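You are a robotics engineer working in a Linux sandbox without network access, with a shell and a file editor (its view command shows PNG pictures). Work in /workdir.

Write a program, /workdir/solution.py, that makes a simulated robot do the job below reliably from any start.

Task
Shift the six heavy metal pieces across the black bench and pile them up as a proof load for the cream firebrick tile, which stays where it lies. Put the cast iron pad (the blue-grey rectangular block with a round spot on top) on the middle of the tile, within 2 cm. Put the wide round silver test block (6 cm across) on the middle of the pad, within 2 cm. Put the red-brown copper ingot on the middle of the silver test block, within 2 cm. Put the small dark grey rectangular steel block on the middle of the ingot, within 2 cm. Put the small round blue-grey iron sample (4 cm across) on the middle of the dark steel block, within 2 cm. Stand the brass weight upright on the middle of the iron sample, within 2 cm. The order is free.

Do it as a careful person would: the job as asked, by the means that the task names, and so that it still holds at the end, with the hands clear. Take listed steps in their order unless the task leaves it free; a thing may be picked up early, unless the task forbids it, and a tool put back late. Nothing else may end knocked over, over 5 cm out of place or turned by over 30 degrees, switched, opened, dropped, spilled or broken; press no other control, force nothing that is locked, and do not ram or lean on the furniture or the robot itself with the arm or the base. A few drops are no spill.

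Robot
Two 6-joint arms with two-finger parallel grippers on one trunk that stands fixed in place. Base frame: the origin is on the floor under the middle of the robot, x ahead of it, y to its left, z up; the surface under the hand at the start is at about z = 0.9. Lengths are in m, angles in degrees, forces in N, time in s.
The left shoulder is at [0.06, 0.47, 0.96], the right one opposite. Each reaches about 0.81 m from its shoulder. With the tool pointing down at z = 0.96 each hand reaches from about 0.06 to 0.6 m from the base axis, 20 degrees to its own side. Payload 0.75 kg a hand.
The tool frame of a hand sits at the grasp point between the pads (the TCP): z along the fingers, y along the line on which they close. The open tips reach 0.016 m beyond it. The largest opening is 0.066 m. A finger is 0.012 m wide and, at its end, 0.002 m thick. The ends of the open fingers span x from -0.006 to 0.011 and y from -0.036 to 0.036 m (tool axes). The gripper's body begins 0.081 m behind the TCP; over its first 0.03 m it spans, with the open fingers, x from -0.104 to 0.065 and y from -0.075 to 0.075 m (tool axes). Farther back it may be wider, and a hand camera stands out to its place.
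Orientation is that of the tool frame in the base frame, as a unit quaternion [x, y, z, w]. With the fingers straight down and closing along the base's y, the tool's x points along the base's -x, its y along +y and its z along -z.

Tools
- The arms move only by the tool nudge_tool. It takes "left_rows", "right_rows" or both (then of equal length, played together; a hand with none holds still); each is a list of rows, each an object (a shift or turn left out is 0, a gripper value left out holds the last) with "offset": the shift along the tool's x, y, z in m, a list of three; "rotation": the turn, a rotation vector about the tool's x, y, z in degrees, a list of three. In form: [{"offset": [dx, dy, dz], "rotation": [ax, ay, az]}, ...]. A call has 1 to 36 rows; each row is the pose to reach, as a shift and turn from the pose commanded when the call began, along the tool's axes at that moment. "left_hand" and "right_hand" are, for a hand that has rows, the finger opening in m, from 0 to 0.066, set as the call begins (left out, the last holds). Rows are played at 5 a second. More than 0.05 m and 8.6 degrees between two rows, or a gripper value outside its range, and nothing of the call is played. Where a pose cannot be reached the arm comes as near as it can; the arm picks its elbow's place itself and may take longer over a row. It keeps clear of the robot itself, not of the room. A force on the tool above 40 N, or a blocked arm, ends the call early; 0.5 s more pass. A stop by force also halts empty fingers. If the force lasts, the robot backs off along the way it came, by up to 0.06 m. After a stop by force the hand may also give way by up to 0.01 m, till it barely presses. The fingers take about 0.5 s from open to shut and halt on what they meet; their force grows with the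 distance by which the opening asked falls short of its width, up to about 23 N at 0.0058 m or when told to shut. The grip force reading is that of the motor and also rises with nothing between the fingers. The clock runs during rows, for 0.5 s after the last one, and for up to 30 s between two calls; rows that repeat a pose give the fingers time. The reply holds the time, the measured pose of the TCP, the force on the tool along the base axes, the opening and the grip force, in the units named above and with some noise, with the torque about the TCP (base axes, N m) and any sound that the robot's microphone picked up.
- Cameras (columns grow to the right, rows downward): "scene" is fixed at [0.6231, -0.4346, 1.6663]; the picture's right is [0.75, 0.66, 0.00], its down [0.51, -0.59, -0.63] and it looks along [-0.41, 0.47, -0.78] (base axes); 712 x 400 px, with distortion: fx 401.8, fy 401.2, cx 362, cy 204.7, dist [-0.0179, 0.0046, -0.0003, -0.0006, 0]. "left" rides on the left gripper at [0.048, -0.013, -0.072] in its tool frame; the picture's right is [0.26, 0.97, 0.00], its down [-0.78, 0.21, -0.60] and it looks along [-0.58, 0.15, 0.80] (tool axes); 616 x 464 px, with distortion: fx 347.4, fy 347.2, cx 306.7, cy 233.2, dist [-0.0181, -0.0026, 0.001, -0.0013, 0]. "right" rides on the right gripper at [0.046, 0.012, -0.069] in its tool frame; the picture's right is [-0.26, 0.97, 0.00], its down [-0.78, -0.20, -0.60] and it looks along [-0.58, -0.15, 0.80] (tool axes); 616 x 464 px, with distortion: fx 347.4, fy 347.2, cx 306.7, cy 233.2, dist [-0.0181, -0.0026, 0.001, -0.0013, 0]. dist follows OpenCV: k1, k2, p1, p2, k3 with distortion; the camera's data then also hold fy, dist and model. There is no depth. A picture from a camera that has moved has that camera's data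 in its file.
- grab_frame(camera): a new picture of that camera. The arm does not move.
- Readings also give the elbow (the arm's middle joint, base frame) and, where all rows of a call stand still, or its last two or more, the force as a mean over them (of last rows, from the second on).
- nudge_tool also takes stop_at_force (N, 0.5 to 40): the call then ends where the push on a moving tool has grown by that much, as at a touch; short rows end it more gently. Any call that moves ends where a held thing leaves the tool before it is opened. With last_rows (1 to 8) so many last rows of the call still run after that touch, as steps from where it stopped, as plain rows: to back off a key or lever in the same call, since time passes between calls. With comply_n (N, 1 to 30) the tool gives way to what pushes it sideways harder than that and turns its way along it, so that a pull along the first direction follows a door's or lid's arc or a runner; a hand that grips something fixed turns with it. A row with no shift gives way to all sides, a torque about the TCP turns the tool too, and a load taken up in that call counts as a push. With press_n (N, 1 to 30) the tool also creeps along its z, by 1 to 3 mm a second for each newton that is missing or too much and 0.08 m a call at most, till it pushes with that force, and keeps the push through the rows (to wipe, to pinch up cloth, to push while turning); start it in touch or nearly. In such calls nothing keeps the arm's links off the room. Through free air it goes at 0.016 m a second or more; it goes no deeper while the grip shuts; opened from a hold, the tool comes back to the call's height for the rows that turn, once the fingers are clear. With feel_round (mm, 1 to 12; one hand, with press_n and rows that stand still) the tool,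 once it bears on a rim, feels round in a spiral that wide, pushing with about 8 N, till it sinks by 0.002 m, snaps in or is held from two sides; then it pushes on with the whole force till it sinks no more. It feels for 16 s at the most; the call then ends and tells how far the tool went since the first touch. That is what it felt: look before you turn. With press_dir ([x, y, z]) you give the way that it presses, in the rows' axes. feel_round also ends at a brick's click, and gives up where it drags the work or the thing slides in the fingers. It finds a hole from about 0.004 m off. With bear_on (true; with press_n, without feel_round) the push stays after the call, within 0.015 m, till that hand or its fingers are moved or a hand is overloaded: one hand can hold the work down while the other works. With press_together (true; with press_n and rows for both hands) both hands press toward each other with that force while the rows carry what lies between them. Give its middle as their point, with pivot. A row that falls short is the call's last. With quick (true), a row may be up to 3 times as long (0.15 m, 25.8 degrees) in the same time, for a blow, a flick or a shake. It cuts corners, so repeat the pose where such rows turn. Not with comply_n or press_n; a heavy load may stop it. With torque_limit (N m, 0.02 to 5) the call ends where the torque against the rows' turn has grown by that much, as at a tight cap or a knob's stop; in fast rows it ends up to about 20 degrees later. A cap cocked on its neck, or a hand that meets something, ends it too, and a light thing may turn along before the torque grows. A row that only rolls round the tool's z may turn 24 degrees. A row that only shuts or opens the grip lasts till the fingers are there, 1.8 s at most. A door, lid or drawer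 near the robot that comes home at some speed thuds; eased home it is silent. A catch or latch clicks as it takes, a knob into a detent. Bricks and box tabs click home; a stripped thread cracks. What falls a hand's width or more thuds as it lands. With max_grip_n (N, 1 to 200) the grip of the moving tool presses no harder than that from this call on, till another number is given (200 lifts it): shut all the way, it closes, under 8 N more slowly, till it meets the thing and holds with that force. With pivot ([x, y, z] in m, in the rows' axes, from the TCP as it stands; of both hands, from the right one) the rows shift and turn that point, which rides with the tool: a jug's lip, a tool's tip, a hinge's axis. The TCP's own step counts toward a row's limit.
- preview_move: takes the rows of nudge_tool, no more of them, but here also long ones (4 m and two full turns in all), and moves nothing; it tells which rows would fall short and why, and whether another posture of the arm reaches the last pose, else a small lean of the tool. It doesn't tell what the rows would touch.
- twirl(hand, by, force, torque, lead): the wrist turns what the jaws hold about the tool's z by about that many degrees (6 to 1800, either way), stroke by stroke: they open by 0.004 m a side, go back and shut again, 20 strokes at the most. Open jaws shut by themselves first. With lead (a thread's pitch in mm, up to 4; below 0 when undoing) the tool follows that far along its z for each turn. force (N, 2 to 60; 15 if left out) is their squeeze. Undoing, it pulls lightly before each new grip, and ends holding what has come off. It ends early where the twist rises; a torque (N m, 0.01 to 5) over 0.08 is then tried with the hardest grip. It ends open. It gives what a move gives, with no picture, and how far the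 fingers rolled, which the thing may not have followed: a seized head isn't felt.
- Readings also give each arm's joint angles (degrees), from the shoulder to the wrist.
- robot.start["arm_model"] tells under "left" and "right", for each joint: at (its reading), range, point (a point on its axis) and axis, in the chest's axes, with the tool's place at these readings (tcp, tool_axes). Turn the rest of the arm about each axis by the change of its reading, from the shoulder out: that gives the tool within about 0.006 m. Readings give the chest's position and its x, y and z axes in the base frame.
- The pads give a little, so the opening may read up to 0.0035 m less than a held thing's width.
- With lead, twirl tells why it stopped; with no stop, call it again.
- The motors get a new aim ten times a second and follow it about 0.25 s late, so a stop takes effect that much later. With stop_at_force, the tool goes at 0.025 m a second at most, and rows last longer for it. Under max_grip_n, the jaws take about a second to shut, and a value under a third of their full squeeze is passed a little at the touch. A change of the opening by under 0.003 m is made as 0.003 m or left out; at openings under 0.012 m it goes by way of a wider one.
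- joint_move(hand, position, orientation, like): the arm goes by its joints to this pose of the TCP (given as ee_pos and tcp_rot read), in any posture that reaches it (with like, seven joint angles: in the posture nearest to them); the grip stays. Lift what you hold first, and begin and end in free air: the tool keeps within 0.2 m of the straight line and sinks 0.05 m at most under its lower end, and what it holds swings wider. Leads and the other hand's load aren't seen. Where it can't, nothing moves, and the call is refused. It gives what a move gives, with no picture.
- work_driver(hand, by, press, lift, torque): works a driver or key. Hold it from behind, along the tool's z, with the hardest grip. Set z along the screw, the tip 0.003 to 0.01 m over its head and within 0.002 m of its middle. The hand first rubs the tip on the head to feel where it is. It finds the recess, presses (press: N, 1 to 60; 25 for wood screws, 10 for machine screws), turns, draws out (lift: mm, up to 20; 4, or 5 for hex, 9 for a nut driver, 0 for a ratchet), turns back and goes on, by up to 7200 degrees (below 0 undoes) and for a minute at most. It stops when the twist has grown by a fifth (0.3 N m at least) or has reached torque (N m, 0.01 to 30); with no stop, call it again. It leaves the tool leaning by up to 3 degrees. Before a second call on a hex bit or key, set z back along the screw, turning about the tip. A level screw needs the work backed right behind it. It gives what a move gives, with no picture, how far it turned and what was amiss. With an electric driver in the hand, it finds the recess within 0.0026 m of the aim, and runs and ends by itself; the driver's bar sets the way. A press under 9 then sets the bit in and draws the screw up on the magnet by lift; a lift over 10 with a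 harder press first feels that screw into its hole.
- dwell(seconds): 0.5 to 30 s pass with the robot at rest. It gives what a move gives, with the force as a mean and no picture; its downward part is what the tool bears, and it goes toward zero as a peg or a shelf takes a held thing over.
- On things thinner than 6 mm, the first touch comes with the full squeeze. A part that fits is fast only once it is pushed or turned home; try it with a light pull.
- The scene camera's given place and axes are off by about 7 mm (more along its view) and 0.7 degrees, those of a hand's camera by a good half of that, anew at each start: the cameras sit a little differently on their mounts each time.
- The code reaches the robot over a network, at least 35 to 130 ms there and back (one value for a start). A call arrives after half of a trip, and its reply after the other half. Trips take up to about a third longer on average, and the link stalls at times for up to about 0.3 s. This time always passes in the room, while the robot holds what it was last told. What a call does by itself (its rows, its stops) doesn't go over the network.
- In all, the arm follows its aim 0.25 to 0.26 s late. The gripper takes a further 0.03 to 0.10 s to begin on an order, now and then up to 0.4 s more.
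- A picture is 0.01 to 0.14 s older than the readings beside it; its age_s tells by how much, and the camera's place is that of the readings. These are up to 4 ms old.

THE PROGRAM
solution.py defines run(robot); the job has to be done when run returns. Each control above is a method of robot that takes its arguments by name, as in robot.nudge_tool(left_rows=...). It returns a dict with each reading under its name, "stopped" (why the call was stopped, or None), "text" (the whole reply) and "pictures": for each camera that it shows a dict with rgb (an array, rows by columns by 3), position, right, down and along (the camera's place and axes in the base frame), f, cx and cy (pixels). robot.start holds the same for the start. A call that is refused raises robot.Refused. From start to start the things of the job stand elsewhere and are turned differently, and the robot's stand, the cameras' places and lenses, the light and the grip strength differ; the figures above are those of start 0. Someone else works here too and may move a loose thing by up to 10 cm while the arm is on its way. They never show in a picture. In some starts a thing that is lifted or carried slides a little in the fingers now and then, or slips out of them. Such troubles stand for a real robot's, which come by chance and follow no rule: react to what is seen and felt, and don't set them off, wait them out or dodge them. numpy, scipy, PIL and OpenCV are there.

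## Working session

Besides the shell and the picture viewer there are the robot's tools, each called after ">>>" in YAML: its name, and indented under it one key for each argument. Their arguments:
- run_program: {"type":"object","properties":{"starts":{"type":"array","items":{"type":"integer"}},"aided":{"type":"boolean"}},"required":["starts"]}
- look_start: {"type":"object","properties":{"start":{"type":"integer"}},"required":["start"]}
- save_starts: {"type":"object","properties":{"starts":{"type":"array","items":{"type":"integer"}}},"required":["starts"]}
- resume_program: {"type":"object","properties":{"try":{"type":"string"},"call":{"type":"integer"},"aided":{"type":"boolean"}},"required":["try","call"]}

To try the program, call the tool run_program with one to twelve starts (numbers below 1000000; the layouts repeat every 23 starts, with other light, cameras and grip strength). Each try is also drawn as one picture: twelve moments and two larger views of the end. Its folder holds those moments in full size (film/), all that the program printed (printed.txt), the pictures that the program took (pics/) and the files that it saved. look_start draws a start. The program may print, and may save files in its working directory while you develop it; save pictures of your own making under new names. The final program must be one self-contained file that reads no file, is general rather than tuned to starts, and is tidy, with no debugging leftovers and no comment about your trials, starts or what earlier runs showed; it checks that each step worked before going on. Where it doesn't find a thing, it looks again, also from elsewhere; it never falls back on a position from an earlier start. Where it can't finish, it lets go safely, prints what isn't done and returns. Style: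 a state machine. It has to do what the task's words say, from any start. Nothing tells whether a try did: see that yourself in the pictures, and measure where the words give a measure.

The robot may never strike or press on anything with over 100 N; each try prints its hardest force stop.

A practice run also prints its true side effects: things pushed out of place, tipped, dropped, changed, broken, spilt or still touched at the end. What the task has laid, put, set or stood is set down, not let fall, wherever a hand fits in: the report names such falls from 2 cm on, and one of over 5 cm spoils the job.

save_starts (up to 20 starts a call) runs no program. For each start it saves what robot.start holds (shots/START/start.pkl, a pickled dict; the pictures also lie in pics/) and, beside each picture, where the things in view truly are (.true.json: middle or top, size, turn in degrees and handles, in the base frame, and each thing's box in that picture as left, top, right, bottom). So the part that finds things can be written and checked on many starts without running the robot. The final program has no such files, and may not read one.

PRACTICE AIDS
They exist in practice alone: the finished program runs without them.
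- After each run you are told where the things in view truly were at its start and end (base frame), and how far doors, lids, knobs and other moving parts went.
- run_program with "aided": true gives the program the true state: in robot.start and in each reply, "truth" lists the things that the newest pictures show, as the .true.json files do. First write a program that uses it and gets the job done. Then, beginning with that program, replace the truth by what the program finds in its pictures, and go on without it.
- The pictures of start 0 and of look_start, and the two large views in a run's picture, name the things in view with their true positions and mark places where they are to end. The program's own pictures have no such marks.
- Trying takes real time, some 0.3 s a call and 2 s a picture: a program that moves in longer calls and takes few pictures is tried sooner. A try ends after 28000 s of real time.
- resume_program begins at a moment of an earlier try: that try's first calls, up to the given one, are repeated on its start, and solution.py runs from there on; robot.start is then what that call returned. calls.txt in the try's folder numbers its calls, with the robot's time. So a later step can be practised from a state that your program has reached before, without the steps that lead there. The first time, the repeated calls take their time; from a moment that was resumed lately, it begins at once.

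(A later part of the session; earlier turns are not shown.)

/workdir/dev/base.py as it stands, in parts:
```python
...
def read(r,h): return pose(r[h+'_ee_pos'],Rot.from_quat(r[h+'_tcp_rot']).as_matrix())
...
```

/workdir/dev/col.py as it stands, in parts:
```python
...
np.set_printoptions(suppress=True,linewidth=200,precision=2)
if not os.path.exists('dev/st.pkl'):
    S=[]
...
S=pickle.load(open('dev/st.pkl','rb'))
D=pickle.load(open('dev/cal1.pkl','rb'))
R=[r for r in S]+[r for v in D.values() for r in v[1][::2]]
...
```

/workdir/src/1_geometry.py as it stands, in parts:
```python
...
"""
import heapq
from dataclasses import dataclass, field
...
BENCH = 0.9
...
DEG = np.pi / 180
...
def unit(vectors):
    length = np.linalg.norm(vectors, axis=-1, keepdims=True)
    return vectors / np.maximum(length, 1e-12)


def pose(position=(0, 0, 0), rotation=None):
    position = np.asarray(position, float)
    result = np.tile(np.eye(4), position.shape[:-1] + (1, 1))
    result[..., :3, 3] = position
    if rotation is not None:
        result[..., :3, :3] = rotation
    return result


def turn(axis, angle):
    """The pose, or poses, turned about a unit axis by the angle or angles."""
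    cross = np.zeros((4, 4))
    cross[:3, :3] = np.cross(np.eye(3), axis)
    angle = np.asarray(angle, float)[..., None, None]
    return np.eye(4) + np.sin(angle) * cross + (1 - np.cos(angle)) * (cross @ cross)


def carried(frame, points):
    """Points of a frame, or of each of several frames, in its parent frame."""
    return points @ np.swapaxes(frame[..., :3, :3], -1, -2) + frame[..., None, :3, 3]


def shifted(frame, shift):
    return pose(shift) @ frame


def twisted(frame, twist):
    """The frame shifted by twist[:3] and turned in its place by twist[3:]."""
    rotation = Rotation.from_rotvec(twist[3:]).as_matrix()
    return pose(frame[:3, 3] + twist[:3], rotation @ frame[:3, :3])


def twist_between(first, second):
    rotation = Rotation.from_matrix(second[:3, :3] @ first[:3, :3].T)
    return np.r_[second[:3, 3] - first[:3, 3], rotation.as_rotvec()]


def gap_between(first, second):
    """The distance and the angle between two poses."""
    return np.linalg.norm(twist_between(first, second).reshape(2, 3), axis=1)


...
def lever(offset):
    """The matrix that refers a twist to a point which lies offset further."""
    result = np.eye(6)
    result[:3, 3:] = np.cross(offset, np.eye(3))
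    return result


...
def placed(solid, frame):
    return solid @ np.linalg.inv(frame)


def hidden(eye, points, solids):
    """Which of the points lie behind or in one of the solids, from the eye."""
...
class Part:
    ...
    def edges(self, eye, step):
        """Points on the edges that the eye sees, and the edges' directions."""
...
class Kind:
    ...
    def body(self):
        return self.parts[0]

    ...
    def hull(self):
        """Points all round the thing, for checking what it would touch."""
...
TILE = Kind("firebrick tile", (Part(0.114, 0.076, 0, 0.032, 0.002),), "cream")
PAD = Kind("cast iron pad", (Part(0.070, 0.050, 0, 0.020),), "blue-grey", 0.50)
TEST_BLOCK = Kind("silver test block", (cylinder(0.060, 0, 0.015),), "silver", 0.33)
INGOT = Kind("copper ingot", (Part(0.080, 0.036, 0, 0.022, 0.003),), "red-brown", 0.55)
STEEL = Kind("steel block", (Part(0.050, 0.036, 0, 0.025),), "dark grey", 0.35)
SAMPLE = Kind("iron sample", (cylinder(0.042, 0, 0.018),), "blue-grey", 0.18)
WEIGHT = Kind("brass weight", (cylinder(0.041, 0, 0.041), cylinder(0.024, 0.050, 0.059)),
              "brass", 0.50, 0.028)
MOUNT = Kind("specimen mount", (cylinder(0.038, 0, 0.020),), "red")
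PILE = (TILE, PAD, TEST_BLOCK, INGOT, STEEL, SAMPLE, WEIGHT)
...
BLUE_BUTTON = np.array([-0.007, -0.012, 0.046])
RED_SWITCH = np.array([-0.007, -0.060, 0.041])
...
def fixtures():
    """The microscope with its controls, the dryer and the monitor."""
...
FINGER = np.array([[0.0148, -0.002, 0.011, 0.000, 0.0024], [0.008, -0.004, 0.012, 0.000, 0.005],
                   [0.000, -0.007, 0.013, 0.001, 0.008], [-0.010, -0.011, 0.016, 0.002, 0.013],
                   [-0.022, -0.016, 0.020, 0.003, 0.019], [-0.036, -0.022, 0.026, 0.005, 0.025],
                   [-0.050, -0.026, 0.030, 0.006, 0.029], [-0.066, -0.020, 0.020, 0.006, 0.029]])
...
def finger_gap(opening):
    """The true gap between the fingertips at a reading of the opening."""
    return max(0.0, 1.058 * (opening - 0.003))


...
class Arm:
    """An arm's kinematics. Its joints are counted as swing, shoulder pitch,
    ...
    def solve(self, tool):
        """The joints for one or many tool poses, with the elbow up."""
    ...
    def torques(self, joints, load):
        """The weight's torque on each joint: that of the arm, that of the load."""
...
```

```bash
cd /workdir; cat > src/2_vision.py <<'E'


# ------------------------------------------------------------------ pictures

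# Bounds on log(red / green), log(blue / green) and the mean level of a top face.
COLOURS = {"cream": ((-0.20, -0.30, 70), (0.22, 0.22, 256)),
           "silver": ((-0.20, -0.22, 70), (0.20, 0.25, 256)),
           "blue-grey": ((-0.28, -0.10, 65), (0.12, 0.32, 256)),
           "dark grey": ((-0.18, -0.28, 35), (0.22, 0.14, 215)),
           "red-brown": ((0.35, -1.00, 25), (0.98, -0.18, 220)),
           "brass": ((0.03, -1.60, 30), (0.42, -0.33, 230)),
           "red": ((0.70, -0.35, 25), (2.50, 0.30, 220))}
WORK_AREA = np.array([[0.2, -0.55], [0.82, 0.5]])
CELL = 0.002
DIRECTIONS = 12


@dataclass
class Fit:
    """A model laid on a picture, as a twist from where it was expected."""
    frame: np.ndarray
    twist: np.ndarray
    expected: np.ndarray
    spread: np.ndarray
    quality: float = 1.0
    share: float = 1.0

    @property
    def surprise(self):
        return self.twist @ np.linalg.solve(self.expected, self.twist)


class View:
    """One picture, freed of distortion, and the pose it was taken from."""

    def __init__(self, picture):
        self.focal = np.array([picture["f"], picture.get("fy", picture["f"])])
        self.centre = np.array([picture["cx"], picture["cy"]])
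        rgb = np.asarray(picture["rgb"], np.float32)
        self.size = np.array(rgb.shape[1::-1])
        matrix = np.r_[np.c_[np.diag(self.focal), self.centre], [Z]]
        maps = cv2.initUndistortRectifyMap(matrix, np.array(picture.get("dist", np.zeros(5)), float),
                                           None, matrix, rgb.shape[1::-1], cv2.CV_32FC1)
        rgb = cv2.remap(rgb, *maps, cv2.INTER_LINEAR, borderMode=cv2.BORDER_REPLICATE)
        self.image = cv2.GaussianBlur(rgb, (0, 0), 0.7)
        axes = np.array([picture["right"], picture["down"], picture["along"]]).T
        self.reported = pose(picture["position"], Rotation.from_matrix(axes).as_matrix())
        self.camera = self.reported
        self.covered = np.zeros(rgb.shape[:2], np.uint8)
        self.edge_list = None

    @property
    def eye(self):
        return self.camera[:3, 3]

    def pixels(self, points):
        local = (points - self.eye) @ self.camera[:3, :3]
        return local[..., :2] / np.maximum(local[..., 2:], 0.003) * self.focal + self.centre

    def rays(self, pixels):
        flat = (pixels - self.centre) / self.focal
        return unit(np.c_[flat, np.ones(len(flat))] @ self.camera[:3, :3].T)

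    def on_level(self, pixels, height):
        rays = self.rays(pixels)
        return self.eye + rays * (height - self.eye[2]) / np.minimum(rays[:, 2:], -0.02)

    def cover_fingers(self, tool, opening):
        for side in (-1, 1):
            corners = np.array([[x, side * (finger_gap(opening) / 2 + y), z]
                                for z, *section in FINGER for x in section[:2] for y in section[2:]])
            outline = cv2.convexHull(self.pixels(carried(tool, corners)).astype(np.int32))
            cv2.fillConvexPoly(self.covered, outline, 1)
        self.covered = cv2.dilate(self.covered, np.ones((7, 7), np.uint8))

    def shows(self, points, blockers=()):
        pixels = self.pixels(points)
        inside = ((pixels > 4) & (pixels < self.size - 5)).all(-1)
        inside &= (points - self.eye) @ self.camera[:3, 2] > 0.02
        cells = np.where(inside[..., None], pixels, 0).astype(int)
        inside &= self.covered[cells[..., 1], cells[..., 0]] == 0
        if len(blockers) and inside.any():
            inside[inside] = ~hidden(self.eye, points[inside], blockers)
        return inside

    def colours(self, pixels):
        pixels = pixels.astype(np.float32)
        return cv2.remap(self.image, pixels[..., 0], pixels[..., 1], cv2.INTER_LINEAR,
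                         borderMode=cv2.BORDER_REPLICATE)

    def has_colour(self, kind, frame, blockers=()):
        """Whether the thing's top, as far as it shows, has the kind's colour."""
        points = carried(frame, kind.body.rim(0.005)[0] * 0.85 + kind.body.top * Z)
        points = points[self.shows(points, blockers)]
        if len(points) < 3:
            return False
        red, green, blue = np.median(self.colours(self.pixels(points)[None])[0], axis=0) + 1
        found = np.array([np.log(red / green), np.log(blue / green), (red + green + blue) / 3])
        least, most = COLOURS[kind.colour]
        return bool(((found >= least) & (found <= most)).all())

    def edges_across(self, pixels, normals, reach):
        """The offsets and slopes of the edges on short lines through the pixels."""
        steps = np.arange(-reach - 1, reach + 1.01, 0.5)
        across = pixels[:, None] + steps[:, None] * normals[:, None]
        along = 1.5 * normals[:, None, ::-1] * [1, -1]
        profile = sum(self.colours(across + k * along) for k in (-1, 0, 1)) / 3
        slope = np.linalg.norm(profile[:, 2:] - profile[:, :-2], axis=2) / np.sqrt(3)
        before, here, after = slope[:, :-2], slope[:, 1:-1], slope[:, 2:]
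        peak = (here > before) & (here >= after)
        offsets = steps[2:-2] + 0.25 * (before - after) / np.minimum(before - 2 * here + after, -1e-6)
        return np.where(peak, offsets, 0), here * peak

    def fit(self, outline, frame, expected, start=None, reach=None):
        """Lay an outline on the picture's edges.

        The outline is a function of the model's frame. It gives the points that
        show, their tangents, which of them are telling, and the share in sight.
        Expected is the covariance of the twist from the frame to the truth.
        """
        twist = np.zeros(6) if start is None else twist_between(frame, start)
        stiffness = np.linalg.inv(expected)
        fine_passes = 0
        while fine_passes < 2:
            current = twisted(frame, twist)
            points, tangents, telling, share = outline(current)
            if telling.sum() < 8:
                return None
            pixels = self.pixels(points)
            normals = unit(self.pixels(points + 1e-4 * tangents) - pixels)[:, ::-1] * [1, -1]
            depth = (points - self.eye) @ self.camera[:3, 2]
            pull = np.c_[normals * self.focal, -(normals * (pixels - self.centre)).sum(1)]
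            pull = pull @ self.camera[:3, :3].T / depth[:, None]
            jacobian = np.c_[pull, np.cross(points - current[:3, 3], pull)]
            if reach is None:
                blur = np.sqrt(((jacobian @ expected) * jacobian).sum(1).mean())
                reach = int(np.clip(2.5 * blur + 2, 5, 20))
            offsets, slopes = self.edges_across(pixels, normals, reach)
            strength = slopes ** 2 / (slopes ** 2 + 25)
            step = np.zeros(6)
            for width in reach * np.array([0.5, 0.45, 0.4, 0.35, 0.3]):
                likely = strength * np.exp(-0.5 * ((offsets - (jacobian @ step)[:, None]) / width) ** 2)
                total = likely.sum(1)
                target = (likely * offsets).sum(1) / np.maximum(total, 1e-9)
                weight = total / (total + 0.25) / max(2.0, width ** 2)
                information = stiffness + jacobian.T @ (jacobian * weight[:, None])
                step = np.linalg.solve(information, jacobian.T @ (weight * target) - stiffness @ twist)
            twist = twist + step
            fine_passes += reach <= 3
            reach = max(3, int(reach * 0.6))
        close = np.abs(offsets - (jacobian @ step)[:, None]) < 1.1
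        matched = np.clip((slopes * close).max(1) / 2 - 0.75, 0, 1)
        return Fit(twisted(frame, twist), twist, expected, np.linalg.inv(information),
                   matched[telling].mean(), share)

    def outline_of(self, kind, blockers):
        """The kind's outline for fit. The rims of its top faces are telling."""
        def outline(frame):
            eye = carried(np.linalg.inv(frame), self.eye[None])[0]
            step = np.clip(np.linalg.norm(eye) / 70, 0.002, 0.004)
            groups = []
            for part in kind.parts:
                points, tangents = part.edges(eye, step)
                top = (points[:, 2] > part.top - 1.3 * part.bevel) & (np.abs(tangents[:, 2]) < 0.5)
                own = [other.solid(-0.001) for other in kind.parts if other.bottom > part.bottom]
                free = ~hidden(eye, points, own)
                groups.append((points[free], tangents[free], top[free]))
            points, tangents, top = (np.concatenate(column) for column in zip(*groups))
            points, tangents = carried(frame, points), tangents @ frame[:3, :3].T
            shown = self.shows(points, blockers)
            return points[shown], tangents[shown], top[shown], shown[top].mean() if top.any() else 0.0
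        return outline

    def edge_points(self):
        """All edge pixels, with a step along each edge and its strength."""
        if self.edge_list is None:
            slopes = np.stack([cv2.Sobel(self.image, -1, *order) / 8 for order in ((1, 0), (0, 1))], -1)
            channel = np.linalg.norm(slopes, axis=-1).argmax(-1)
            slopes = np.take_along_axis(slopes, channel[..., None, None], 2)[:, :, 0]
            scaled = (16 * slopes).astype(np.int16)
            ridge = cv2.Canny(scaled[..., 0].copy(), scaled[..., 1].copy(), 32, 48, L2gradient=True)
            rows, columns = np.nonzero((ridge > 0) & (self.covered == 0))
            slopes = slopes[rows, columns]
            self.edge_list = (np.c_[columns, rows], unit(slopes)[:, ::-1] * [1, -1],
                              np.clip(np.linalg.norm(slopes, axis=1) / 4 - 0.4, 0, 1))
        return self.edge_list

    def candidates(self, kind, level, area):
        """Scores and frames where the kind's top rim fits, its foot on that level."""
        height = level + kind.body.top
        margin = int(kind.body.length / CELL * 0.62) + 1
        origin = area[0] - margin * CELL
        shape = ((area[1] - area[0]) / CELL).astype(int)
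        padded = shape + 2 * margin

        pixels, along, strength = self.edge_points()
        points = self.on_level(pixels, height)[:, :2]
        along = self.on_level(pixels + along, height)[:, :2] - points
        cells = np.round((points - origin) / CELL).astype(int)
        inside = ((cells >= 0) & (cells < padded)).all(1)
        sector = np.arctan2(along[inside, 1], along[inside, 0]) / np.pi * DIRECTIONS
        maps = np.zeros((DIRECTIONS, *padded), np.float32)
        for nearest in (np.floor(sector), np.ceil(sector)):
            np.maximum.at(maps, (nearest.astype(int) % DIRECTIONS, *cells[inside].T), strength[inside])
        grid = np.stack([*np.indices(padded), np.zeros(padded)], -1) * CELL + [*origin, height]
        unseen = 0.3 * ~self.shows(grid)
        maps = [np.maximum(cv2.GaussianBlur(cv2.dilate(layer, np.ones((3, 3))), (0, 0), 0.7), unseen)
                .astype(np.float32) for layer in maps]

        rim, normals = kind.body.rim((kind.body.length + kind.body.width) / 16)
        turns = 1 if kind.body.round else int(np.pi * kind.body.length / 0.008)
        yaws = np.arange(turns) * np.pi / turns
        scores = np.zeros((turns, *shape), np.float32)
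        for score, yaw in zip(scores, yaws):
            offsets = np.round(carried(turn(Z, yaw), rim)[:, :2] / CELL).astype(int) + margin
            sectors = (np.arctan2(normals[:, 1], normals[:, 0]) + yaw + np.pi / 2) / np.pi * DIRECTIONS
            for (row, column), sector in zip(offsets, np.round(sectors).astype(int) % DIRECTIONS):
                score += maps[sector][row:row + shape[0], column:column + shape[1]]
        best = scores.max(0) / len(rim)
        found = []
        for cell in np.argwhere((best >= cv2.dilate(best, np.ones((7, 7)))) & (best > 0.5)):
            yaw = yaws[scores[:, cell[0], cell[1]].argmax()]
            frame = pose([*(area[0] + cell * CELL), level]) @ turn(Z, yaw)
            if self.has_colour(kind, frame):
                found.append((float(best[cell[0], cell[1]]), frame))
        return found

    def blue_buttons(self):
        """Pixels of the blue spots that have a red switch to their right."""
        red, green, blue = np.moveaxis(self.image + 8, -1, 0)
        mask = (blue > 1.8 * red) & (blue > 1.15 * green) & (blue > 70) & (self.covered == 0)
        _, _, stats, centres = cv2.connectedComponentsWithStats(mask.astype(np.uint8))
        result = []
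        for area, pixel in zip(stats[1:, cv2.CC_STAT_AREA], centres[1:]):
            point = self.on_level(pixel[None], BENCH + BLUE_BUTTON[2])[0]
            size = np.sqrt(area) * np.linalg.norm(point - self.eye) / self.focal[0]
            around = np.mgrid[0:1, -2:3, -2:3].reshape(3, -1).T * 0.004
            switch = self.colours(self.pixels(point - BLUE_BUTTON + RED_SWITCH + around)[None])[0] + 8
            whole = self.shows(point + 2.5 * around[[0, 4, 20, 24]] * 0.6).all()
            if whole and 0.009 < size < 0.024 and (switch[:, 0] > 1.9 * switch[:, 1]).mean() > 0.15:
                result.append(pixel)
        return result


def finger_edges():
    """Points and tangents on the edges of the open fingers that a hand camera sees."""
    near_tip, far_tip = (0.0108, 0.0333, 0.016), (-0.0014, 0.0330, 0.0155)
    points, tangents = [], []
    for start, end, count in ((near_tip, far_tip, 8), (far_tip, (-0.0175, 0.0374, -0.030), 24),
                              ((0.0086, 0.0361, 0.014), (0.014, 0.047, -0.012), 20)):
        for mirror in ((1, 1, 1), (1, -1, 1)):
            points.append(np.linspace(start, end, count + 2)[1:-1] * mirror)
            tangents.append(np.tile(unit(np.subtract(end, start)) * mirror, (count, 1)))
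    return np.vstack(points), np.vstack(tangents)


def fit_fingers(view, mount):
    """How the open fingers lie to the camera, as a twist in the camera's axes
    from where the nominal mount has them. The view's pose is the identity."""
    points, tangents = finger_edges()
    points, tangents = carried(np.linalg.inv(mount), points), tangents @ mount[:3, :3]
    pixels = view.pixels(points)
    normals = unit(view.pixels(points + 1e-4 * tangents) - pixels)[:, ::-1] * [1, -1]
    slopes = np.stack([cv2.Sobel(view.image, -1, *order) / 8 for order in ((1, 0), (0, 1))], -1)
    shifts = np.mgrid[-0.0105:0.0106:0.00075, -0.0105:0.0106:0.00075, -0.027:0.0271:0.0015].reshape(3, -1).T
    scores, maps = np.zeros(len(shifts)), {}
    for point, normal in zip(points, normals):
        sector = int(round(np.arctan2(normal[1], normal[0]) / np.pi * DIRECTIONS)) % DIRECTIONS
        if sector not in maps:
            across = np.linalg.norm(slopes @ normal, axis=-1)
            along = np.linalg.norm(slopes @ (normal[::-1] * [1, -1]), axis=-1)
            maps[sector] = cv2.GaussianBlur(np.clip((across - 1.5 * along - 2) / 10, 0, 1), (0, 0), 2)
        cells = np.clip(np.round(view.pixels(point + shifts)), 0, view.size - 1).astype(int)
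        scores += maps[sector][cells[:, 1], cells[:, 0]]

    def outline(frame):
        return carried(frame, points), tangents @ frame[:3, :3].T, np.ones(len(points), bool), 1.0

    expected = np.diag(np.array([0.004, 0.004, 0.009, 0.005, 0.005, 0.005]) ** 2)
    return view.fit(outline, np.eye(4), expected, pose(shifts[scores.argmax()]), reach=7)
E
cat > src/3_belief.py <<'E'


# ------------------------------------------------------------------ what is known

class Filter:
    """A Kalman filter whose state grows as things are entered."""

    def __init__(self):
        self.mean = np.zeros(0)
        self.spread = np.zeros((0, 0))

    def enter(self, count):
        slot = np.arange(count) + len(self.mean)
        self.mean = np.pad(self.mean, (0, count))
        self.spread = np.pad(self.spread, (0, count))
        return slot

    def restart(self, slot, values, spread):
        self.mean[slot] = values
        self.spread[slot] = 0
        self.spread[:, slot] = 0
        self.spread[np.ix_(slot, slot)] = spread

    def fade(self, slot, kept, deviation):
        """Let these values wander: only the kept share of them lasts."""
        self.mean[slot] *= kept
        self.spread[slot] *= kept
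        self.spread[:, slot] *= kept
        self.spread[slot, slot] += (1 - kept ** 2) * deviation ** 2

    def update(self, sensitivity, fit):
        gain = np.linalg.solve(fit.expected, sensitivity @ self.spread).T
        self.mean += gain @ fit.twist
        self.spread -= gain @ (fit.expected - fit.spread) @ gain.T
        self.spread = (self.spread + self.spread.T) / 2


class Calibration:
    """Where a hand and its camera truly are. Each joint's reading is off by a
    constant, by a share of its angle, by a give under weight and by a small
    rest that changes with the posture; the camera sits askew on its mount."""
    DEVIATIONS = np.r_[np.full(6, 2.5 * DEG), np.full(6, 0.012),
                       np.array([0.01, 0.1, 0.2, 0.4, 0.4, 0.2]) * DEG, np.full(6, 0.15 * DEG)]
    USUAL = np.array([0, 50, 60, 0, 85, 0]) * DEG

    def __init__(self, kalman, arm, mount):
        self.kalman, self.arm, self.nominal_mount = kalman, arm, mount
        self.joint_slot, self.mount_slot = kalman.enter(24), kalman.enter(6)
        self.load = 0.0
        kalman.restart(self.joint_slot, 0, np.diag(self.DEVIATIONS ** 2))

    def terms(self, joints):
        torque = sum(self.arm.torques(joints, self.load))
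        return np.hstack([np.eye(6), np.diag(joints - self.USUAL), np.diag(torque), np.eye(6)])

    def error(self, joints):
        return self.terms(joints) @ self.kalman.mean[self.joint_slot]

    def tool(self, joints):
        """The true pose of the tool at these joint readings."""
        return self.arm.tool(joints + self.error(joints))

    def readings(self, tool):
        """The joint readings at which the tool truly has this pose."""
        true = self.arm.solve(tool)
        return true - self.error(true - self.error(true))

    def mount(self):
        return self.nominal_mount @ twisted(np.eye(4), self.kalman.mean[self.mount_slot])

    def joints_of(self, view):
        return self.arm.solve(view.reported @ np.linalg.inv(self.nominal_mount))

    def aim(self, view):
        view.camera = self.tool(self.joints_of(view)) @ self.mount()

    def moved(self, before, after):
        kept = np.exp(-np.linalg.norm(after - before) / 0.6)
        self.kalman.fade(self.joint_slot[18:], kept, self.DEVIATIONS[18:])

    def sensitivity(self, view, point):
        """How a thing at that point seems to move as the filter's state changes."""
        joints = self.joints_of(view)
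        result = np.zeros((6, len(self.kalman.mean)))
        result[:, self.joint_slot] = -self.arm.jacobian(joints + self.error(joints), point) @ self.terms(joints)
        result[:, self.mount_slot] = -lever(point - view.eye) @ np.kron(np.eye(2), view.camera[:3, :3])
        return result

    def find_mount(self, views):
        """Measure the camera's mount by the open fingers, which stay sharp in
        the mean of pictures from several places. Tells whether that worked."""
        mean = copy.copy(views[0])
        mean.image = np.mean([view.image for view in views], axis=0)
        mean.camera = np.eye(4)
        fit = fit_fingers(mean, self.nominal_mount)
        twist = twist_between(np.eye(4), np.linalg.inv(fit.frame))
        self.kalman.restart(self.mount_slot, twist, fit.spread + np.diag([2.5e-7] * 3 + [0] * 3))
        return fit.quality > 0.6


class Thing:
    """A loose thing: its x, y and yaw are in the filter, its foot is on a level."""

    def __init__(self, kalman, kind):
        self.kalman, self.kind, self.slot = kalman, kind, kalman.enter(3)
        self.level = BENCH
        self.known = False
        self.doubts = 0

    @property
    def place(self):
        return self.kalman.mean[self.slot[:2]]

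    @property
    def frame(self):
        yaw = 0 if self.kind.body.round else self.kalman.mean[self.slot[2]]
        return pose([*self.place, self.level]) @ turn(Z, yaw)

    @property
    def top(self):
        return self.level + self.kind.height

    def solids(self, shrink=0.0):
        return [placed(part.solid(shrink), self.frame) for part in self.kind.parts]

    def put(self, frame, level, deviation):
        yaw = np.arctan2(frame[1, 0], frame[0, 0])
        spread = np.diag([deviation, deviation, 15 * deviation]) ** 2
        self.kalman.restart(self.slot, [*frame[:2, 3], yaw], spread)
        self.level, self.known, self.doubts = level, True, 0


class Sight(Enum):
    SEEN = auto()
    MISSING = auto()
    OUT_OF_VIEW = auto()


class World:
    """The things on the bench, as the hand cameras have shown them."""
    PLANAR = np.eye(6)[:, [0, 1, 5]]

    def __init__(self):
        self.kalman = Filter()
        self.things = {kind: Thing(self.kalman, kind) for kind in PILE + (MOUNT,)}
        self.microscope_slot = self.kalman.enter(2)
        self.microscope_known = False

    @property
    def microscope(self):
        return np.r_[self.kalman.mean[self.microscope_slot], BENCH]

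    def known(self, without=None):
        return [thing for thing in self.things.values() if thing.known and thing is not without]

    def fixed_solids(self):
        if not self.microscope_known:
            return []
        return [placed(solid, pose(self.microscope)) for solid in fixtures()]

    def blockers(self, without=None):
        """What may hide a thing. Another's solid is cut off a little above its
        foot and below its top, so that it does not hide what it touches."""
        solids = self.fixed_solids()
        for thing in self.known(without):
            for solid in thing.solids(-0.0015):
                solid[np.abs(solid[:, 2]) > 0.9, 3] += 0.003
                solids.append(solid)
        return solids

    def study(self, calibration, view, extra_blockers=(), held=None):
        """Measure all things in the view; search it for those not where expected."""
        sights = {}
        things = [thing for thing in self.things.values() if thing is not held]
        for thing in things:
            sights[thing.kind] = self.follow(calibration, view, thing, extra_blockers)
        for thing in things:
            lost = not thing.known or thing.doubts > 0 or self.unsure(calibration, view)
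            if sights[thing.kind] is not Sight.SEEN and lost:
                if self.search(calibration, view, thing, extra_blockers):
                    sights[thing.kind] = Sight.SEEN
        if not self.unsure(calibration, view):
            self.find_microscope(calibration, view)
        return sights

    def unsure(self, calibration, view):
        """Whether the camera's height and slant are known too poorly for a search on one level."""
        tilt = calibration.sensitivity(view, view.eye)[2:5]
        deviations = np.sqrt(np.diag(tilt @ self.kalman.spread @ tilt.T))
        return bool((deviations > [0.006, 1.5 * DEG, 1.5 * DEG]).any())

    def expectation(self, calibration, view, thing, frame, anew):
        """The sensitivity of a thing's apparent pose and the covariance of that pose."""
        sensitivity = calibration.sensitivity(view, frame[:3, 3])
        sight = frame[:3, 3] - view.eye
        noise = np.diag([0.0005] * 3 + [0.5 * DEG] * 3) ** 2
        noise[:3, :3] += np.outer(sight, sight) * (0.0004 / thing.kind.body.length) ** 2
        if anew:
            noise += self.PLANAR @ np.diag([0.03, 0.03, 15 * 0.03]) ** 2 @ self.PLANAR.T
        else:
            sensitivity[:, thing.slot] = self.PLANAR
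        return sensitivity, sensitivity @ self.kalman.spread @ sensitivity.T + noise

    def follow(self, calibration, view, thing, extra_blockers, start=None):
        """Measure a thing near where it is expected."""
        if not thing.known or (start is None and self.unsure(calibration, view)):
            return Sight.OUT_OF_VIEW
        calibration.aim(view)
        blockers = self.blockers(thing) + list(extra_blockers)
        outline = view.outline_of(thing.kind, blockers)
        share = outline(thing.frame if start is None else start)[3]
        if share < 0.25:
            return Sight.OUT_OF_VIEW
        sensitivity, expected = self.expectation(calibration, view, thing, thing.frame, False)
        fit = view.fit(outline, thing.frame, expected, start, None if start is None else 4)
        if fit and fit.quality > 0.66 and fit.surprise < 30 and view.has_colour(thing.kind, fit.frame, blockers):
            self.kalman.update(sensitivity, fit)
            calibration.aim(view)
            thing.doubts = 0
            return Sight.SEEN
        if share < 0.45:
            return Sight.OUT_OF_VIEW
        thing.doubts += 1
        return Sight.MISSING

    def supports(self, thing):
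        """The levels that the thing may lie on, each with its area and its carrier."""
        result = [(BENCH, WORK_AREA, None)]
        if thing.kind in PILE[1:]:
            for other in self.known(thing):
                if other.kind is TILE or other.level > BENCH:
                    reach = other.kind.body.length / 2 + 0.008
                    result.append((other.top, other.place + np.array([[-reach], [reach]]), other))
        return result

    def clashes(self, thing, frame):
        """Whether the thing would lie inside something else that is surely there."""
        points = carried(frame, thing.kind.hull() * [0.6, 0.6, 0.5] + thing.kind.height / 4 * Z)
        solids = self.fixed_solids() + [solid for other in self.known(thing) if other.doubts == 0
                                        for solid in other.solids()]
        return any(((points @ solid[:, :3].T + solid[:, 3]).max(1) < 0).any() for solid in solids)

    def search(self, calibration, view, thing, extra_blockers):
        """Look for a thing all over the view, and enter it where it is found."""
        calibration.aim(view)
        unsure = self.unsure(calibration, view)
        if unsure and thing.kind not in (TILE, PAD, TEST_BLOCK, INGOT):
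            return False
        found = []
        for level, area, _ in self.supports(thing)[:1 if unsure else None]:
            for lift in np.arange(-0.03, 0.031, 0.012) if unsure else (0.0,):
                if view.eye[2] > level + lift + thing.kind.height + 0.015:
                    found += [(score, level, start)
                              for score, start in view.candidates(thing.kind, level + lift, area)]
        blockers = self.blockers(thing) + list(extra_blockers)
        outline = view.outline_of(thing.kind, blockers)
        fits = []
        for _, level, start in sorted(found, key=lambda entry: -entry[0])[:6]:
            frame = shifted(start, (level - start[2, 3]) * Z)
            expected = self.expectation(calibration, view, thing, frame, True)[1]
            reach = int(np.clip((3.0 if unsure else 1.5) / np.linalg.norm(start[:3, 3] - view.eye), 5, 16))
            fit = view.fit(outline, frame, expected, start, reach)
            if (fit and fit.quality > 0.8 and fit.share > 0.55 and fit.surprise < 25
                    and view.has_colour(thing.kind, fit.frame, blockers)
                    and (unsure or not self.clashes(thing, shifted(fit.frame, (level - fit.frame[2, 3]) * Z)))):
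                fits.append((fit.quality * min(fit.share, 0.85) - fit.surprise / 100, level, fit.frame))
        if not fits:
            return False
        _, level, frame = max(fits, key=lambda entry: entry[0])
        if thing.known and level == thing.level:
            if frame[:3, 0] @ thing.frame[:3, 0] < 0:
                frame = frame @ turn(Z, np.pi)
            if thing.kind.body.round:
                frame = frame @ turn(Z, -np.arctan2(frame[1, 0], frame[0, 0]))
            if self.follow(calibration, view, thing, extra_blockers, frame) is Sight.SEEN:
                return True
        thing.put(frame, level, 0.03)
        if thing.kind.body.round:
            frame = frame @ turn(Z, -np.arctan2(frame[1, 0], frame[0, 0]))
        return self.follow(calibration, view, thing, extra_blockers, frame) is Sight.SEEN

    def find_microscope(self, calibration, view):
        """Measure the microscope's place by its blue button."""
        for pixel in view.blue_buttons():
            point = view.on_level(pixel[None], BENCH + BLUE_BUTTON[2])[0]
            if not self.microscope_known and ((point[:2] > WORK_AREA[0]) & (point[:2] < WORK_AREA[1])).all():
                self.kalman.restart(self.microscope_slot, (point - BLUE_BUTTON)[:2], np.eye(2) * 0.03 ** 2)
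                self.microscope_known = True
            button = self.microscope + BLUE_BUTTON
            ray = view.rays(pixel[None])[0]
            sensitivity = calibration.sensitivity(view, button)[:3]
            sensitivity[:2, self.microscope_slot] = np.eye(2)
            expected = sensitivity @ self.kalman.spread @ sensitivity.T + np.eye(3) * 0.002 ** 2
            information = (np.eye(3) - np.outer(ray, ray)) / 0.001 ** 2
            spread = np.linalg.inv(np.linalg.inv(expected) + information)
            fit = Fit(None, spread @ information @ (view.eye - button), expected, spread)
            if self.microscope_known and fit.surprise < 12:
                self.kalman.update(sensitivity, fit)
                calibration.aim(view)
E
sed -i 's/^import heapq/import copy\nimport heapq/' src/1_geometry.py
cat > dev/ld.py <<'E'
import pickle,time,sys,glob,json
for f in sorted(glob.glob('/workdir/src/[0-9]*.py')): exec(compile(open(f).read(),f,'exec'))
np.set_printoptions(suppress=True,precision=4,linewidth=200)
TN={'cast iron pad':PAD,'firebrick tile':TILE,'hardness test block':TEST_BLOCK,'copper ingot sample':INGOT,'steel block':STEEL,'spark sample':SAMPLE,'brass weight':WEIGHT,'specimen mount':MOUNT}
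def rd(r,h): return pose(r[h+'_ee_pos'],Rotation.from_quat(r[h+'_tcp_rot']).as_matrix())
def truth(s):
    th={}
    for c in('scene','left','right'):
        for t in json.load(open(f'/workdir/shots/{s}/pics/000_{c}.true.json'))['things']: th[t['name']]=t
    return th
E
cat > dev/t2.py <<'E'
exec(open('dev/ld.py').read())
for s in map(int,sys.argv[1:]):
    log=pickle.load(open(f'runs/004_start{s}/log.pkl','rb'));st=log[0][1];th=truth(s)
    w=World();cal={};views={h:[] for h in('left','right')}
    for e in log:
        if e[0]=='pic' and e[1] in views: views[e[1]].append(View(e[2]['pictures'][e[1]]))
    for h in views:
        a=Arm(st['arm_model'][h],np.array(st['chest position']));v=View(st['pictures'][h])
        cal[h]=Calibration(w.kalman,a,np.linalg.inv(rd(st,h))@v.reported);t=time.time()
        print(h,cal[h].find_mount(views[h][:6]),w.kalman.mean[cal[h].mount_slot]*1e3,np.sqrt(np.diag(w.kalman.spread))[cal[h].mount_slot]*1e3,round(time.time()-t,2))
    for h in('right','left'):
        prev=None
        for i,v in enumerate(views[h]):
            c=cal[h];q=c.joints_of(v)
            if prev is not None:c.moved(prev,q)
            prev=q;c.aim(v);v.cover_fingers(c.tool(q),0.066);t=time.time();c0=v.camera
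            r=w.study(c,v)
            d=gap_between(c0,v.camera)
            if i<6 or d[0]>0.002 or Sight.MISSING in r.values():print(h[0],i,''.join({Sight.SEEN:'S',Sight.MISSING:'m',Sight.OUT_OF_VIEW:'.'}[x] for x in r.values()),'%.1fs corr %.1f mm %.2f deg'%(time.time()-t,d[0]*1e3,d[1]/DEG))
        print([(k.name[:5],((w.things[k].place-th[n]['centre'][:2])*1e3).round(1).tolist()) for n,k in TN.items() if n in th and w.things[k].known],w.microscope-np.array(th['microscope lamp knob']['centre'])-[.011,-.05,-.04])
E
python dev/t2.py 0 4 6
```

```text
left True [ 2.204   1.7284  7.7887 -0.2911 -3.0685  0.2939] [0.6145 0.5941 0.5299 3.4973 3.4742 1.3949] 0.31
right True [ -1.2892  -0.3398 -14.7824   0.2     -0.4605  -4.8934] [0.6466 0.6153 0.5647 4.1451 4.2099 2.0042] 0.29
r 0 SS.S.... 1.5s corr 6.6 mm 5.25 deg
r 1 S..SS... 0.3s corr 7.8 mm 4.59 deg
r 2 S.SS.... 0.2s corr 2.0 mm 0.83 deg
r 3 Sm.Sm... 0.4s corr 6.2 mm 1.45 deg
r 4 SSSSSS.. 0.5s corr 3.8 mm 0.49 deg
r 5 SSS.SS.S 0.2s corr 0.9 mm 0.27 deg
r 7 mSSS..S. 0.3s corr 1.1 mm 0.08 deg
r 16 mS.S.... 0.2s corr 0.3 mm 0.23 deg
r 18 SS.S.... 0.2s corr 2.9 mm 0.48 deg
r 20 .S.m.... 0.2s corr 0.3 mm 0.03 deg
r 22 .SSSSS.m 0.1s corr 0.7 mm 0.21 deg
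r 27 .SSS..m. 0.1s corr 0.5 mm 0.09 deg
[('cast ', [5.9, 9.9]), ('fireb', [19.6, -402.4]), ('silve', [0.6, 9.7]), ('coppe', [8.0, 11.2]), ('steel', [0.1, 8.6]), ('iron ', [-1.4, 9.5]), ('brass', [6.7, 13.8]), ('speci', [-3.3, 8.1])] [0.0024 0.0119 0.    ]
l 0 S....... 0.6s corr 23.6 mm 1.82 deg
l 1 S....... 0.6s corr 36.1 mm 5.65 deg
l 2 ..S.SS.. 0.1s corr 23.4 mm 3.12 deg
l 3 m.m.S... 0.4s corr 5.6 mm 1.20 deg
l 4 .SSSS... 0.4s corr 4.1 mm 2.03 deg
l 5 S.m.S... 0.4s corr 0.5 mm 0.22 deg
l 6 ..S.m... 0.2s corr 2.1 mm 0.47 deg
l 7 SSS.S... 0.5s corr 3.8 mm 0.87 deg
l 9 SSSSSSSS 0.1s corr 2.6 mm 0.64 deg
l 10 S.S.S... 0.1s corr 4.1 mm 1.18 deg
l 11 mmmmSS.. 0.8s corr 6.6 mm 1.82 deg
l 13 m.SSS.m. 0.6s corr 6.0 mm 1.82 deg
l 15 mSm.SS.S 0.7s corr 1.0 mm 0.36 deg
l 16 .SS..S.S 0.5s corr 2.1 mm 0.54 deg
l 17 mSSSSS.. 0.6s corr 2.7 mm 0.81 deg
l 19 S.S.S... 0.1s corr 2.3 mm 0.54 deg
l 20 S.S.SS.. 0.4s corr 4.8 mm 1.32 deg
l 22 SSSSSS.. 0.8s corr 4.3 mm 1.12 deg
l 23 SSS.SS.S 0.1s corr 2.9 mm 0.90 deg
l 24 S.S.SS.. 0.1s corr 3.3 mm 0.79 deg
l 26 SSSSSS.S 0.1s corr 2.4 mm 0.78 deg
[('cast ', [9.6, 4.5]), ('fireb', [8.8, 3.5]), ('silve', [8.3, 3.8]), ('coppe', [11.9, 3.2]), ('steel', [8.1, 4.0]), ('iron ', [8.0, 4.2]), ('brass', [11.4, 4.4]), ('speci', [7.1, 4.2])] [0.0105 0.0048 0.    ]
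left True [-0.8995 -2.0562  2.831   2.0212  0.0126 -0.2417] [0.6288 0.603  0.5379 3.7146 3.7198 1.5031] 0.28
right True [-0.5818  0.6552 -4.9858 -1.1931 -2.3858 -0.1086] [0.6393 0.6148 0.5511 3.9015 3.8834 1.668 ] 0.25
r 0 SS.S..S. 1.0s corr 8.7 mm 2.85 deg
r 1 SmSSSS.. 0.4s corr 3.9 mm 1.51 deg
r 2 SS.Sm.S. 0.4s corr 3.3 mm 0.31 deg
r 3 S.SSSSS. 0.1s corr 2.3 mm 0.41 deg
r 4 S.SSSSSS 0.2s corr 1.2 mm 0.19 deg
r 5 Sm.SS.S. 0.2s corr 1.7 mm 0.27 deg
r 7 ...Sm... 0.3s corr 0.9 mm 0.10 deg
r 8 S..SS.S. 0.4s corr 2.5 mm 0.28 deg
r 13 S..mS... 0.3s corr 1.8 mm 0.35 deg
r 15 Sm.SS.S. 0.2s corr 1.0 mm 0.30 deg
r 16 Sm.SS... 0.2s corr 1.6 mm 0.12 deg
r 18 S.SSSS.m 0.3s corr 0.9 mm 0.23 deg
r 20 S..mS.S. 0.3s corr 1.1 mm 0.31 deg
r 24 S.SSS.Sm 0.1s corr 0.8 mm 0.23 deg
r 27 m.SSm.S. 0.4s corr 0.6 mm 0.23 deg
r 28 SmSSm.S. 0.4s corr 0.8 mm 0.17 deg
[('cast ', [-181.4, -105.4]), ('fireb', [-16.0, 2.6]), ('silve', [-17.8, 2.6]), ('coppe', [-13.1, 3.0]), ('steel', [55.5, -334.7]), ('iron ', [-19.9, -0.4]), ('brass', [-15.3, 5.0]), ('speci', [-20.6, -2.0])] [-0.0183  0.0008  0.    ]
l 0 ........ 1.6s corr 0.0 mm 0.00 deg
l 1 SS.....S 0.9s corr 8.6 mm 1.66 deg
l 2 SmS.SS.. 0.3s corr 1.6 mm 0.38 deg
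l 3 .SS.S... 0.2s corr 0.8 mm 0.14 deg
l 4 SmS.SS.. 0.2s corr 0.8 mm 0.12 deg
l 5 SSS.SS.. 0.2s corr 0.4 mm 0.16 deg
l 8 SmSSSSSS 0.2s corr 0.9 mm 0.17 deg
l 31 ..S.SS.m 0.1s corr 0.7 mm 0.10 deg
[('cast ', [-7.8, -5.4]), ('fireb', [-5.8, -4.7]), ('silve', [-4.4, -4.1]), ('coppe', [-6.6, -7.0]), ('steel', [-2.8, -3.8]), ('iron ', [-0.9, -3.4]), ('brass', [-5.6, -7.2]), ('speci', [-0.6, -3.6])] [-0.0004 -0.0044  0.    ]
left True [-1.536  -2.7439 -1.7845  1.2843 -2.6787 -5.1696] [0.6353 0.6093 0.5453 3.8389 3.8366 1.5859] 0.27
right True [ 0.2467 -1.043  -7.5268  0.9744 -3.1111  3.8499] [0.6408 0.616  0.5559 3.9663 3.9412 1.7049] 0.27
r 0 SS.SS... 1.0s corr 7.4 mm 3.85 deg
r 1 S.SSSS.. 0.2s corr 2.9 mm 1.57 deg
r 2 SS.SS.S. 0.4s corr 3.5 mm 1.02 deg
r 3 .mSSSS.. 0.2s corr 3.1 mm 0.91 deg
r 4 .mSSSSSS 0.3s corr 1.5 mm 0.19 deg
r 5 .S.SS.S. 0.2s corr 2.2 mm 0.28 deg
r 9 .SSmS.S. 0.3s corr 0.9 mm 0.32 deg
r 10 mmSmS.S. 0.5s corr 0.6 mm 0.47 deg
r 12 mmSSS.S. 0.3s corr 1.3 mm 0.29 deg
r 13 SS..m... 0.4s corr 2.2 mm 0.17 deg
r 16 .m.Sm.S. 0.3s corr 1.5 mm 0.40 deg
r 17 SS..S... 0.3s corr 4.1 mm 0.53 deg
r 19 S..SS.S. 0.1s corr 2.9 mm 0.54 deg
r 20 S.SSSS.m 0.1s corr 1.3 mm 0.16 deg
r 25 SSSS..m. 0.2s corr 0.2 mm 0.20 deg
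r 26 SSSSSS.m 0.2s corr 1.0 mm 0.25 deg
r 29 mSSS..S. 0.2s corr 0.8 mm 0.32 deg
r 30 SS...... 0.1s corr 2.9 mm 0.14 deg
[('cast ', [-6.0, -7.8]), ('fireb', [-6.7, -6.8]), ('silve', [-7.6, -6.9]), ('coppe', [-5.5, -7.9]), ('steel', [-7.2, -9.3]), ('iron ', [-7.6, -7.9]), ('brass', [-6.7, -6.9]), ('speci', [-8.6, -9.5])] [-0.0058 -0.0071  0.    ]
l 0 ..S....S 1.3s corr 6.8 mm 2.76 deg
l 1 ....SS.S 0.1s corr 6.7 mm 1.20 deg
l 2 S....... 0.7s corr 4.9 mm 0.71 deg
l 3 ....SS.. 0.1s corr 0.8 mm 0.49 deg
l 4 S.S.SS.S 0.3s corr 0.5 mm 0.13 deg
l 5 SSS..S.. 0.1s corr 1.9 mm 0.43 deg
[('cast ', [-7.0, -3.5]), ('fireb', [-7.6, -3.3]), ('silve', [-8.0, -2.2]), ('coppe', [-6.2, -3.6]), ('steel', [-7.7, -1.9]), ('iron ', [-7.7, -1.3]), ('brass', [-7.2, -2.7]), ('speci', [-8.2, -0.9])] [-0.0056 -0.0015  0.    ]
```

```bash
cd /workdir; cat > dev/t3.py <<'E'
exec(open('dev/ld.py').read())
S=pickle.load(open('dev/st.pkl','rb'));D=pickle.load(open('dev/cal1.pkl','rb'))
R=[]
for r in S: r['st']=pickle.load(open(f"shots/{r['s']}/start.pkl",'rb'));r['th']=truth(r['s']);R.append(r)
for k,(st,res) in D.items():
    for r in res: r['st']=st;r['th']=truth(int(k[9:]));r['s']=int(k[9:]);R.append(r)
mounts={};out=[];crops={'fp':[],'miss':[]}
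def crop(v,k,frame,txt):
    P=v.outline_of(k,[])(frame)[0];im=v.image[...,::-1].astype(np.uint8).copy();uv=v.pixels(P)
    im[v.covered>0]=im[v.covered>0]//2+np.array([0,0,60],np.uint8)
    for p in uv: cv2.circle(im,tuple(np.round(p).astype(int)),0,(0,255,0),-1)
    c=uv.mean(0);h=int(max(45,np.ptp(uv,axis=0).max()*0.8));im=cv2.resize(cv2.getRectSubPix(im,(2*h,2*h),tuple(c)),(200,200));cv2.putText(im,txt,(2,12),0,.4,(0,255,255));return im
for n,r in enumerate(R):
    if r['f']['frac']<0.7 or r['f']['n']<150 or len(r['f']['objs'])<2: continue
    st,h=r['st'],r['h'];w=World();a=Arm(st['arm_model'][h],np.array(st['chest position']));v0=View(st['pictures'][h])
    c=Calibration(w.kalman,a,np.linalg.inv(rd(st,h))@v0.reported);key=(r['s'],h)
    if key not in mounts: c.find_mount([v0]);mounts[key]=c.mount()
    v=View(r['pic']);v.camera=r['T'];v.cover_fingers(v.camera@np.linalg.inv(mounts[key]),0.066)
    th=r['th']
    if 'microscope lamp knob' in th: w.kalman.mean[w.microscope_slot]=np.array(th['microscope lamp knob']['centre'][:2])+[.011,-.05];w.microscope_known=True
    for nm,k in TN.items():
        if nm in th: w.things[k].put(pose(th[nm]['centre'])@turn(Z,th[nm]['yaw']*DEG),BENCH,0.001)
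    ex=np.diag([.03,.03,.002,.6*DEG,.6*DEG,.5])**2
    for k,t in w.things.items():
        if not t.known: continue
        bl=w.blockers(t);ol=v.outline_of(k,bl)
        if ol(t.frame)[3]>0.25:
            f=v.fit(ol,t.frame,np.diag([.002,.002,.002,.6*DEG,.6*DEG,.03])**2)
            if f:
                col=v.has_colour(k,f.frame,bl);out.append(('T',k.name,f.quality,f.share,f.surprise,col))
                if (f.quality<0.7 or not col) and f.share>0.45: crops['miss'].append(crop(v,k,f.frame,'%d %s q%.2f s%.2f c%d'%(n,k.name[:6],f.quality,f.share,col)))
        for sc,fr in sorted(v.candidates(k,BENCH,WORK_AREA),key=lambda e:-e[0])[:6]:
            f=v.fit(ol,fr,ex,fr,int(np.clip(1.5/np.linalg.norm(fr[:3,3]-v.eye),5,16)))
            if f and np.linalg.norm(f.frame[:2,3]-t.place)>0.01 and v.has_colour(k,f.frame,bl) and not w.clashes(t,f.frame):
                out.append(('F',k.name,f.quality,f.share,f.surprise,1))
                if f.quality>0.7 and f.share>0.5: crops['fp'].append(crop(v,k,f.frame,'%d %s q%.2f s%.2f z%.0f'%(n,k.name[:6],f.quality,f.share,f.surprise)))
for k in TN.values():
    T=np.array([o[2:] for o in out if o[0]=='T' and o[1]==k.name]);F=np.array([o[2:] for o in out if o[0]=='F' and o[1]==k.name and o[3]>0.5]).reshape(-1,4)
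    print(k.name,len(T),np.percentile(T[T[:,1]>0.5,0],[0,3,10,50]),'sur',np.percentile(T[:,2],[50,97,100]),'F',len(F),np.sort(F[:,0])[::-1][:4])
for k,ims in crops.items():
    print(k,len(ims));ims=ims[::max(1,len(ims)//24)][:24]
    if ims:
        while len(ims)%8: ims.append(ims[0]*0)
        cv2.imwrite(f'dev/{k}.png',np.vstack([np.hstack(ims[i:i+8]) for i in range(0,len(ims),8)]))
E
time python dev/t3.py; python -c "
import cv2,numpy as np
cv2.imwrite('dev/m1.png',np.vstack([cv2.imread('dev/fp.png'),cv2.imread('dev/miss.png')]))"
```

```text
cast iron pad 155 [0.2242 0.7352 0.8742 1.    ] sur [0.7904 3.3142 8.2572] F 1067 [1.     1.     0.9992 0.9828]
firebrick tile 200 [0.5086 0.5761 0.6197 0.8873] sur [ 1.4434  8.9523 15.6216] F 787 [1. 1. 1. 1.]
silver test block 182 [0.4424 0.5971 0.9317 0.9787] sur [0.297  1.1019 1.5178] F 342 [0.76   0.7308 0.7143 0.7097]
copper ingot 147 [0.5526 0.6546 0.71   0.9828] sur [1.666  6.8943 8.2553] F 201 [1.     0.9828 0.9744 0.9655]
steel block 151 [0.1492 0.668  0.97   1.    ] sur [0.1696 1.9084 5.3223] F 992 [1.     0.9545 0.9524 0.9231]
iron sample 132 [0.     0.6525 0.8406 0.9706] sur [0.4005 0.8901 1.36  ] F 587 [0.853  0.7805 0.7434 0.7363]
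brass weight 106 [0.1253 0.6748 0.7543 0.9535] sur [0.1963 0.846  2.2149] F 92 [0.6324 0.6125 0.6087 0.5795]
specimen mount 93 [0.1761 0.6539 0.9062 1.    ] sur [0.286  1.4716 1.6541] F 38 [0.844  0.8125 0.8    0.8   ]
fp 775
miss 91
real	3m12.763s
user	3m11.488s
sys	0m2.367s
```

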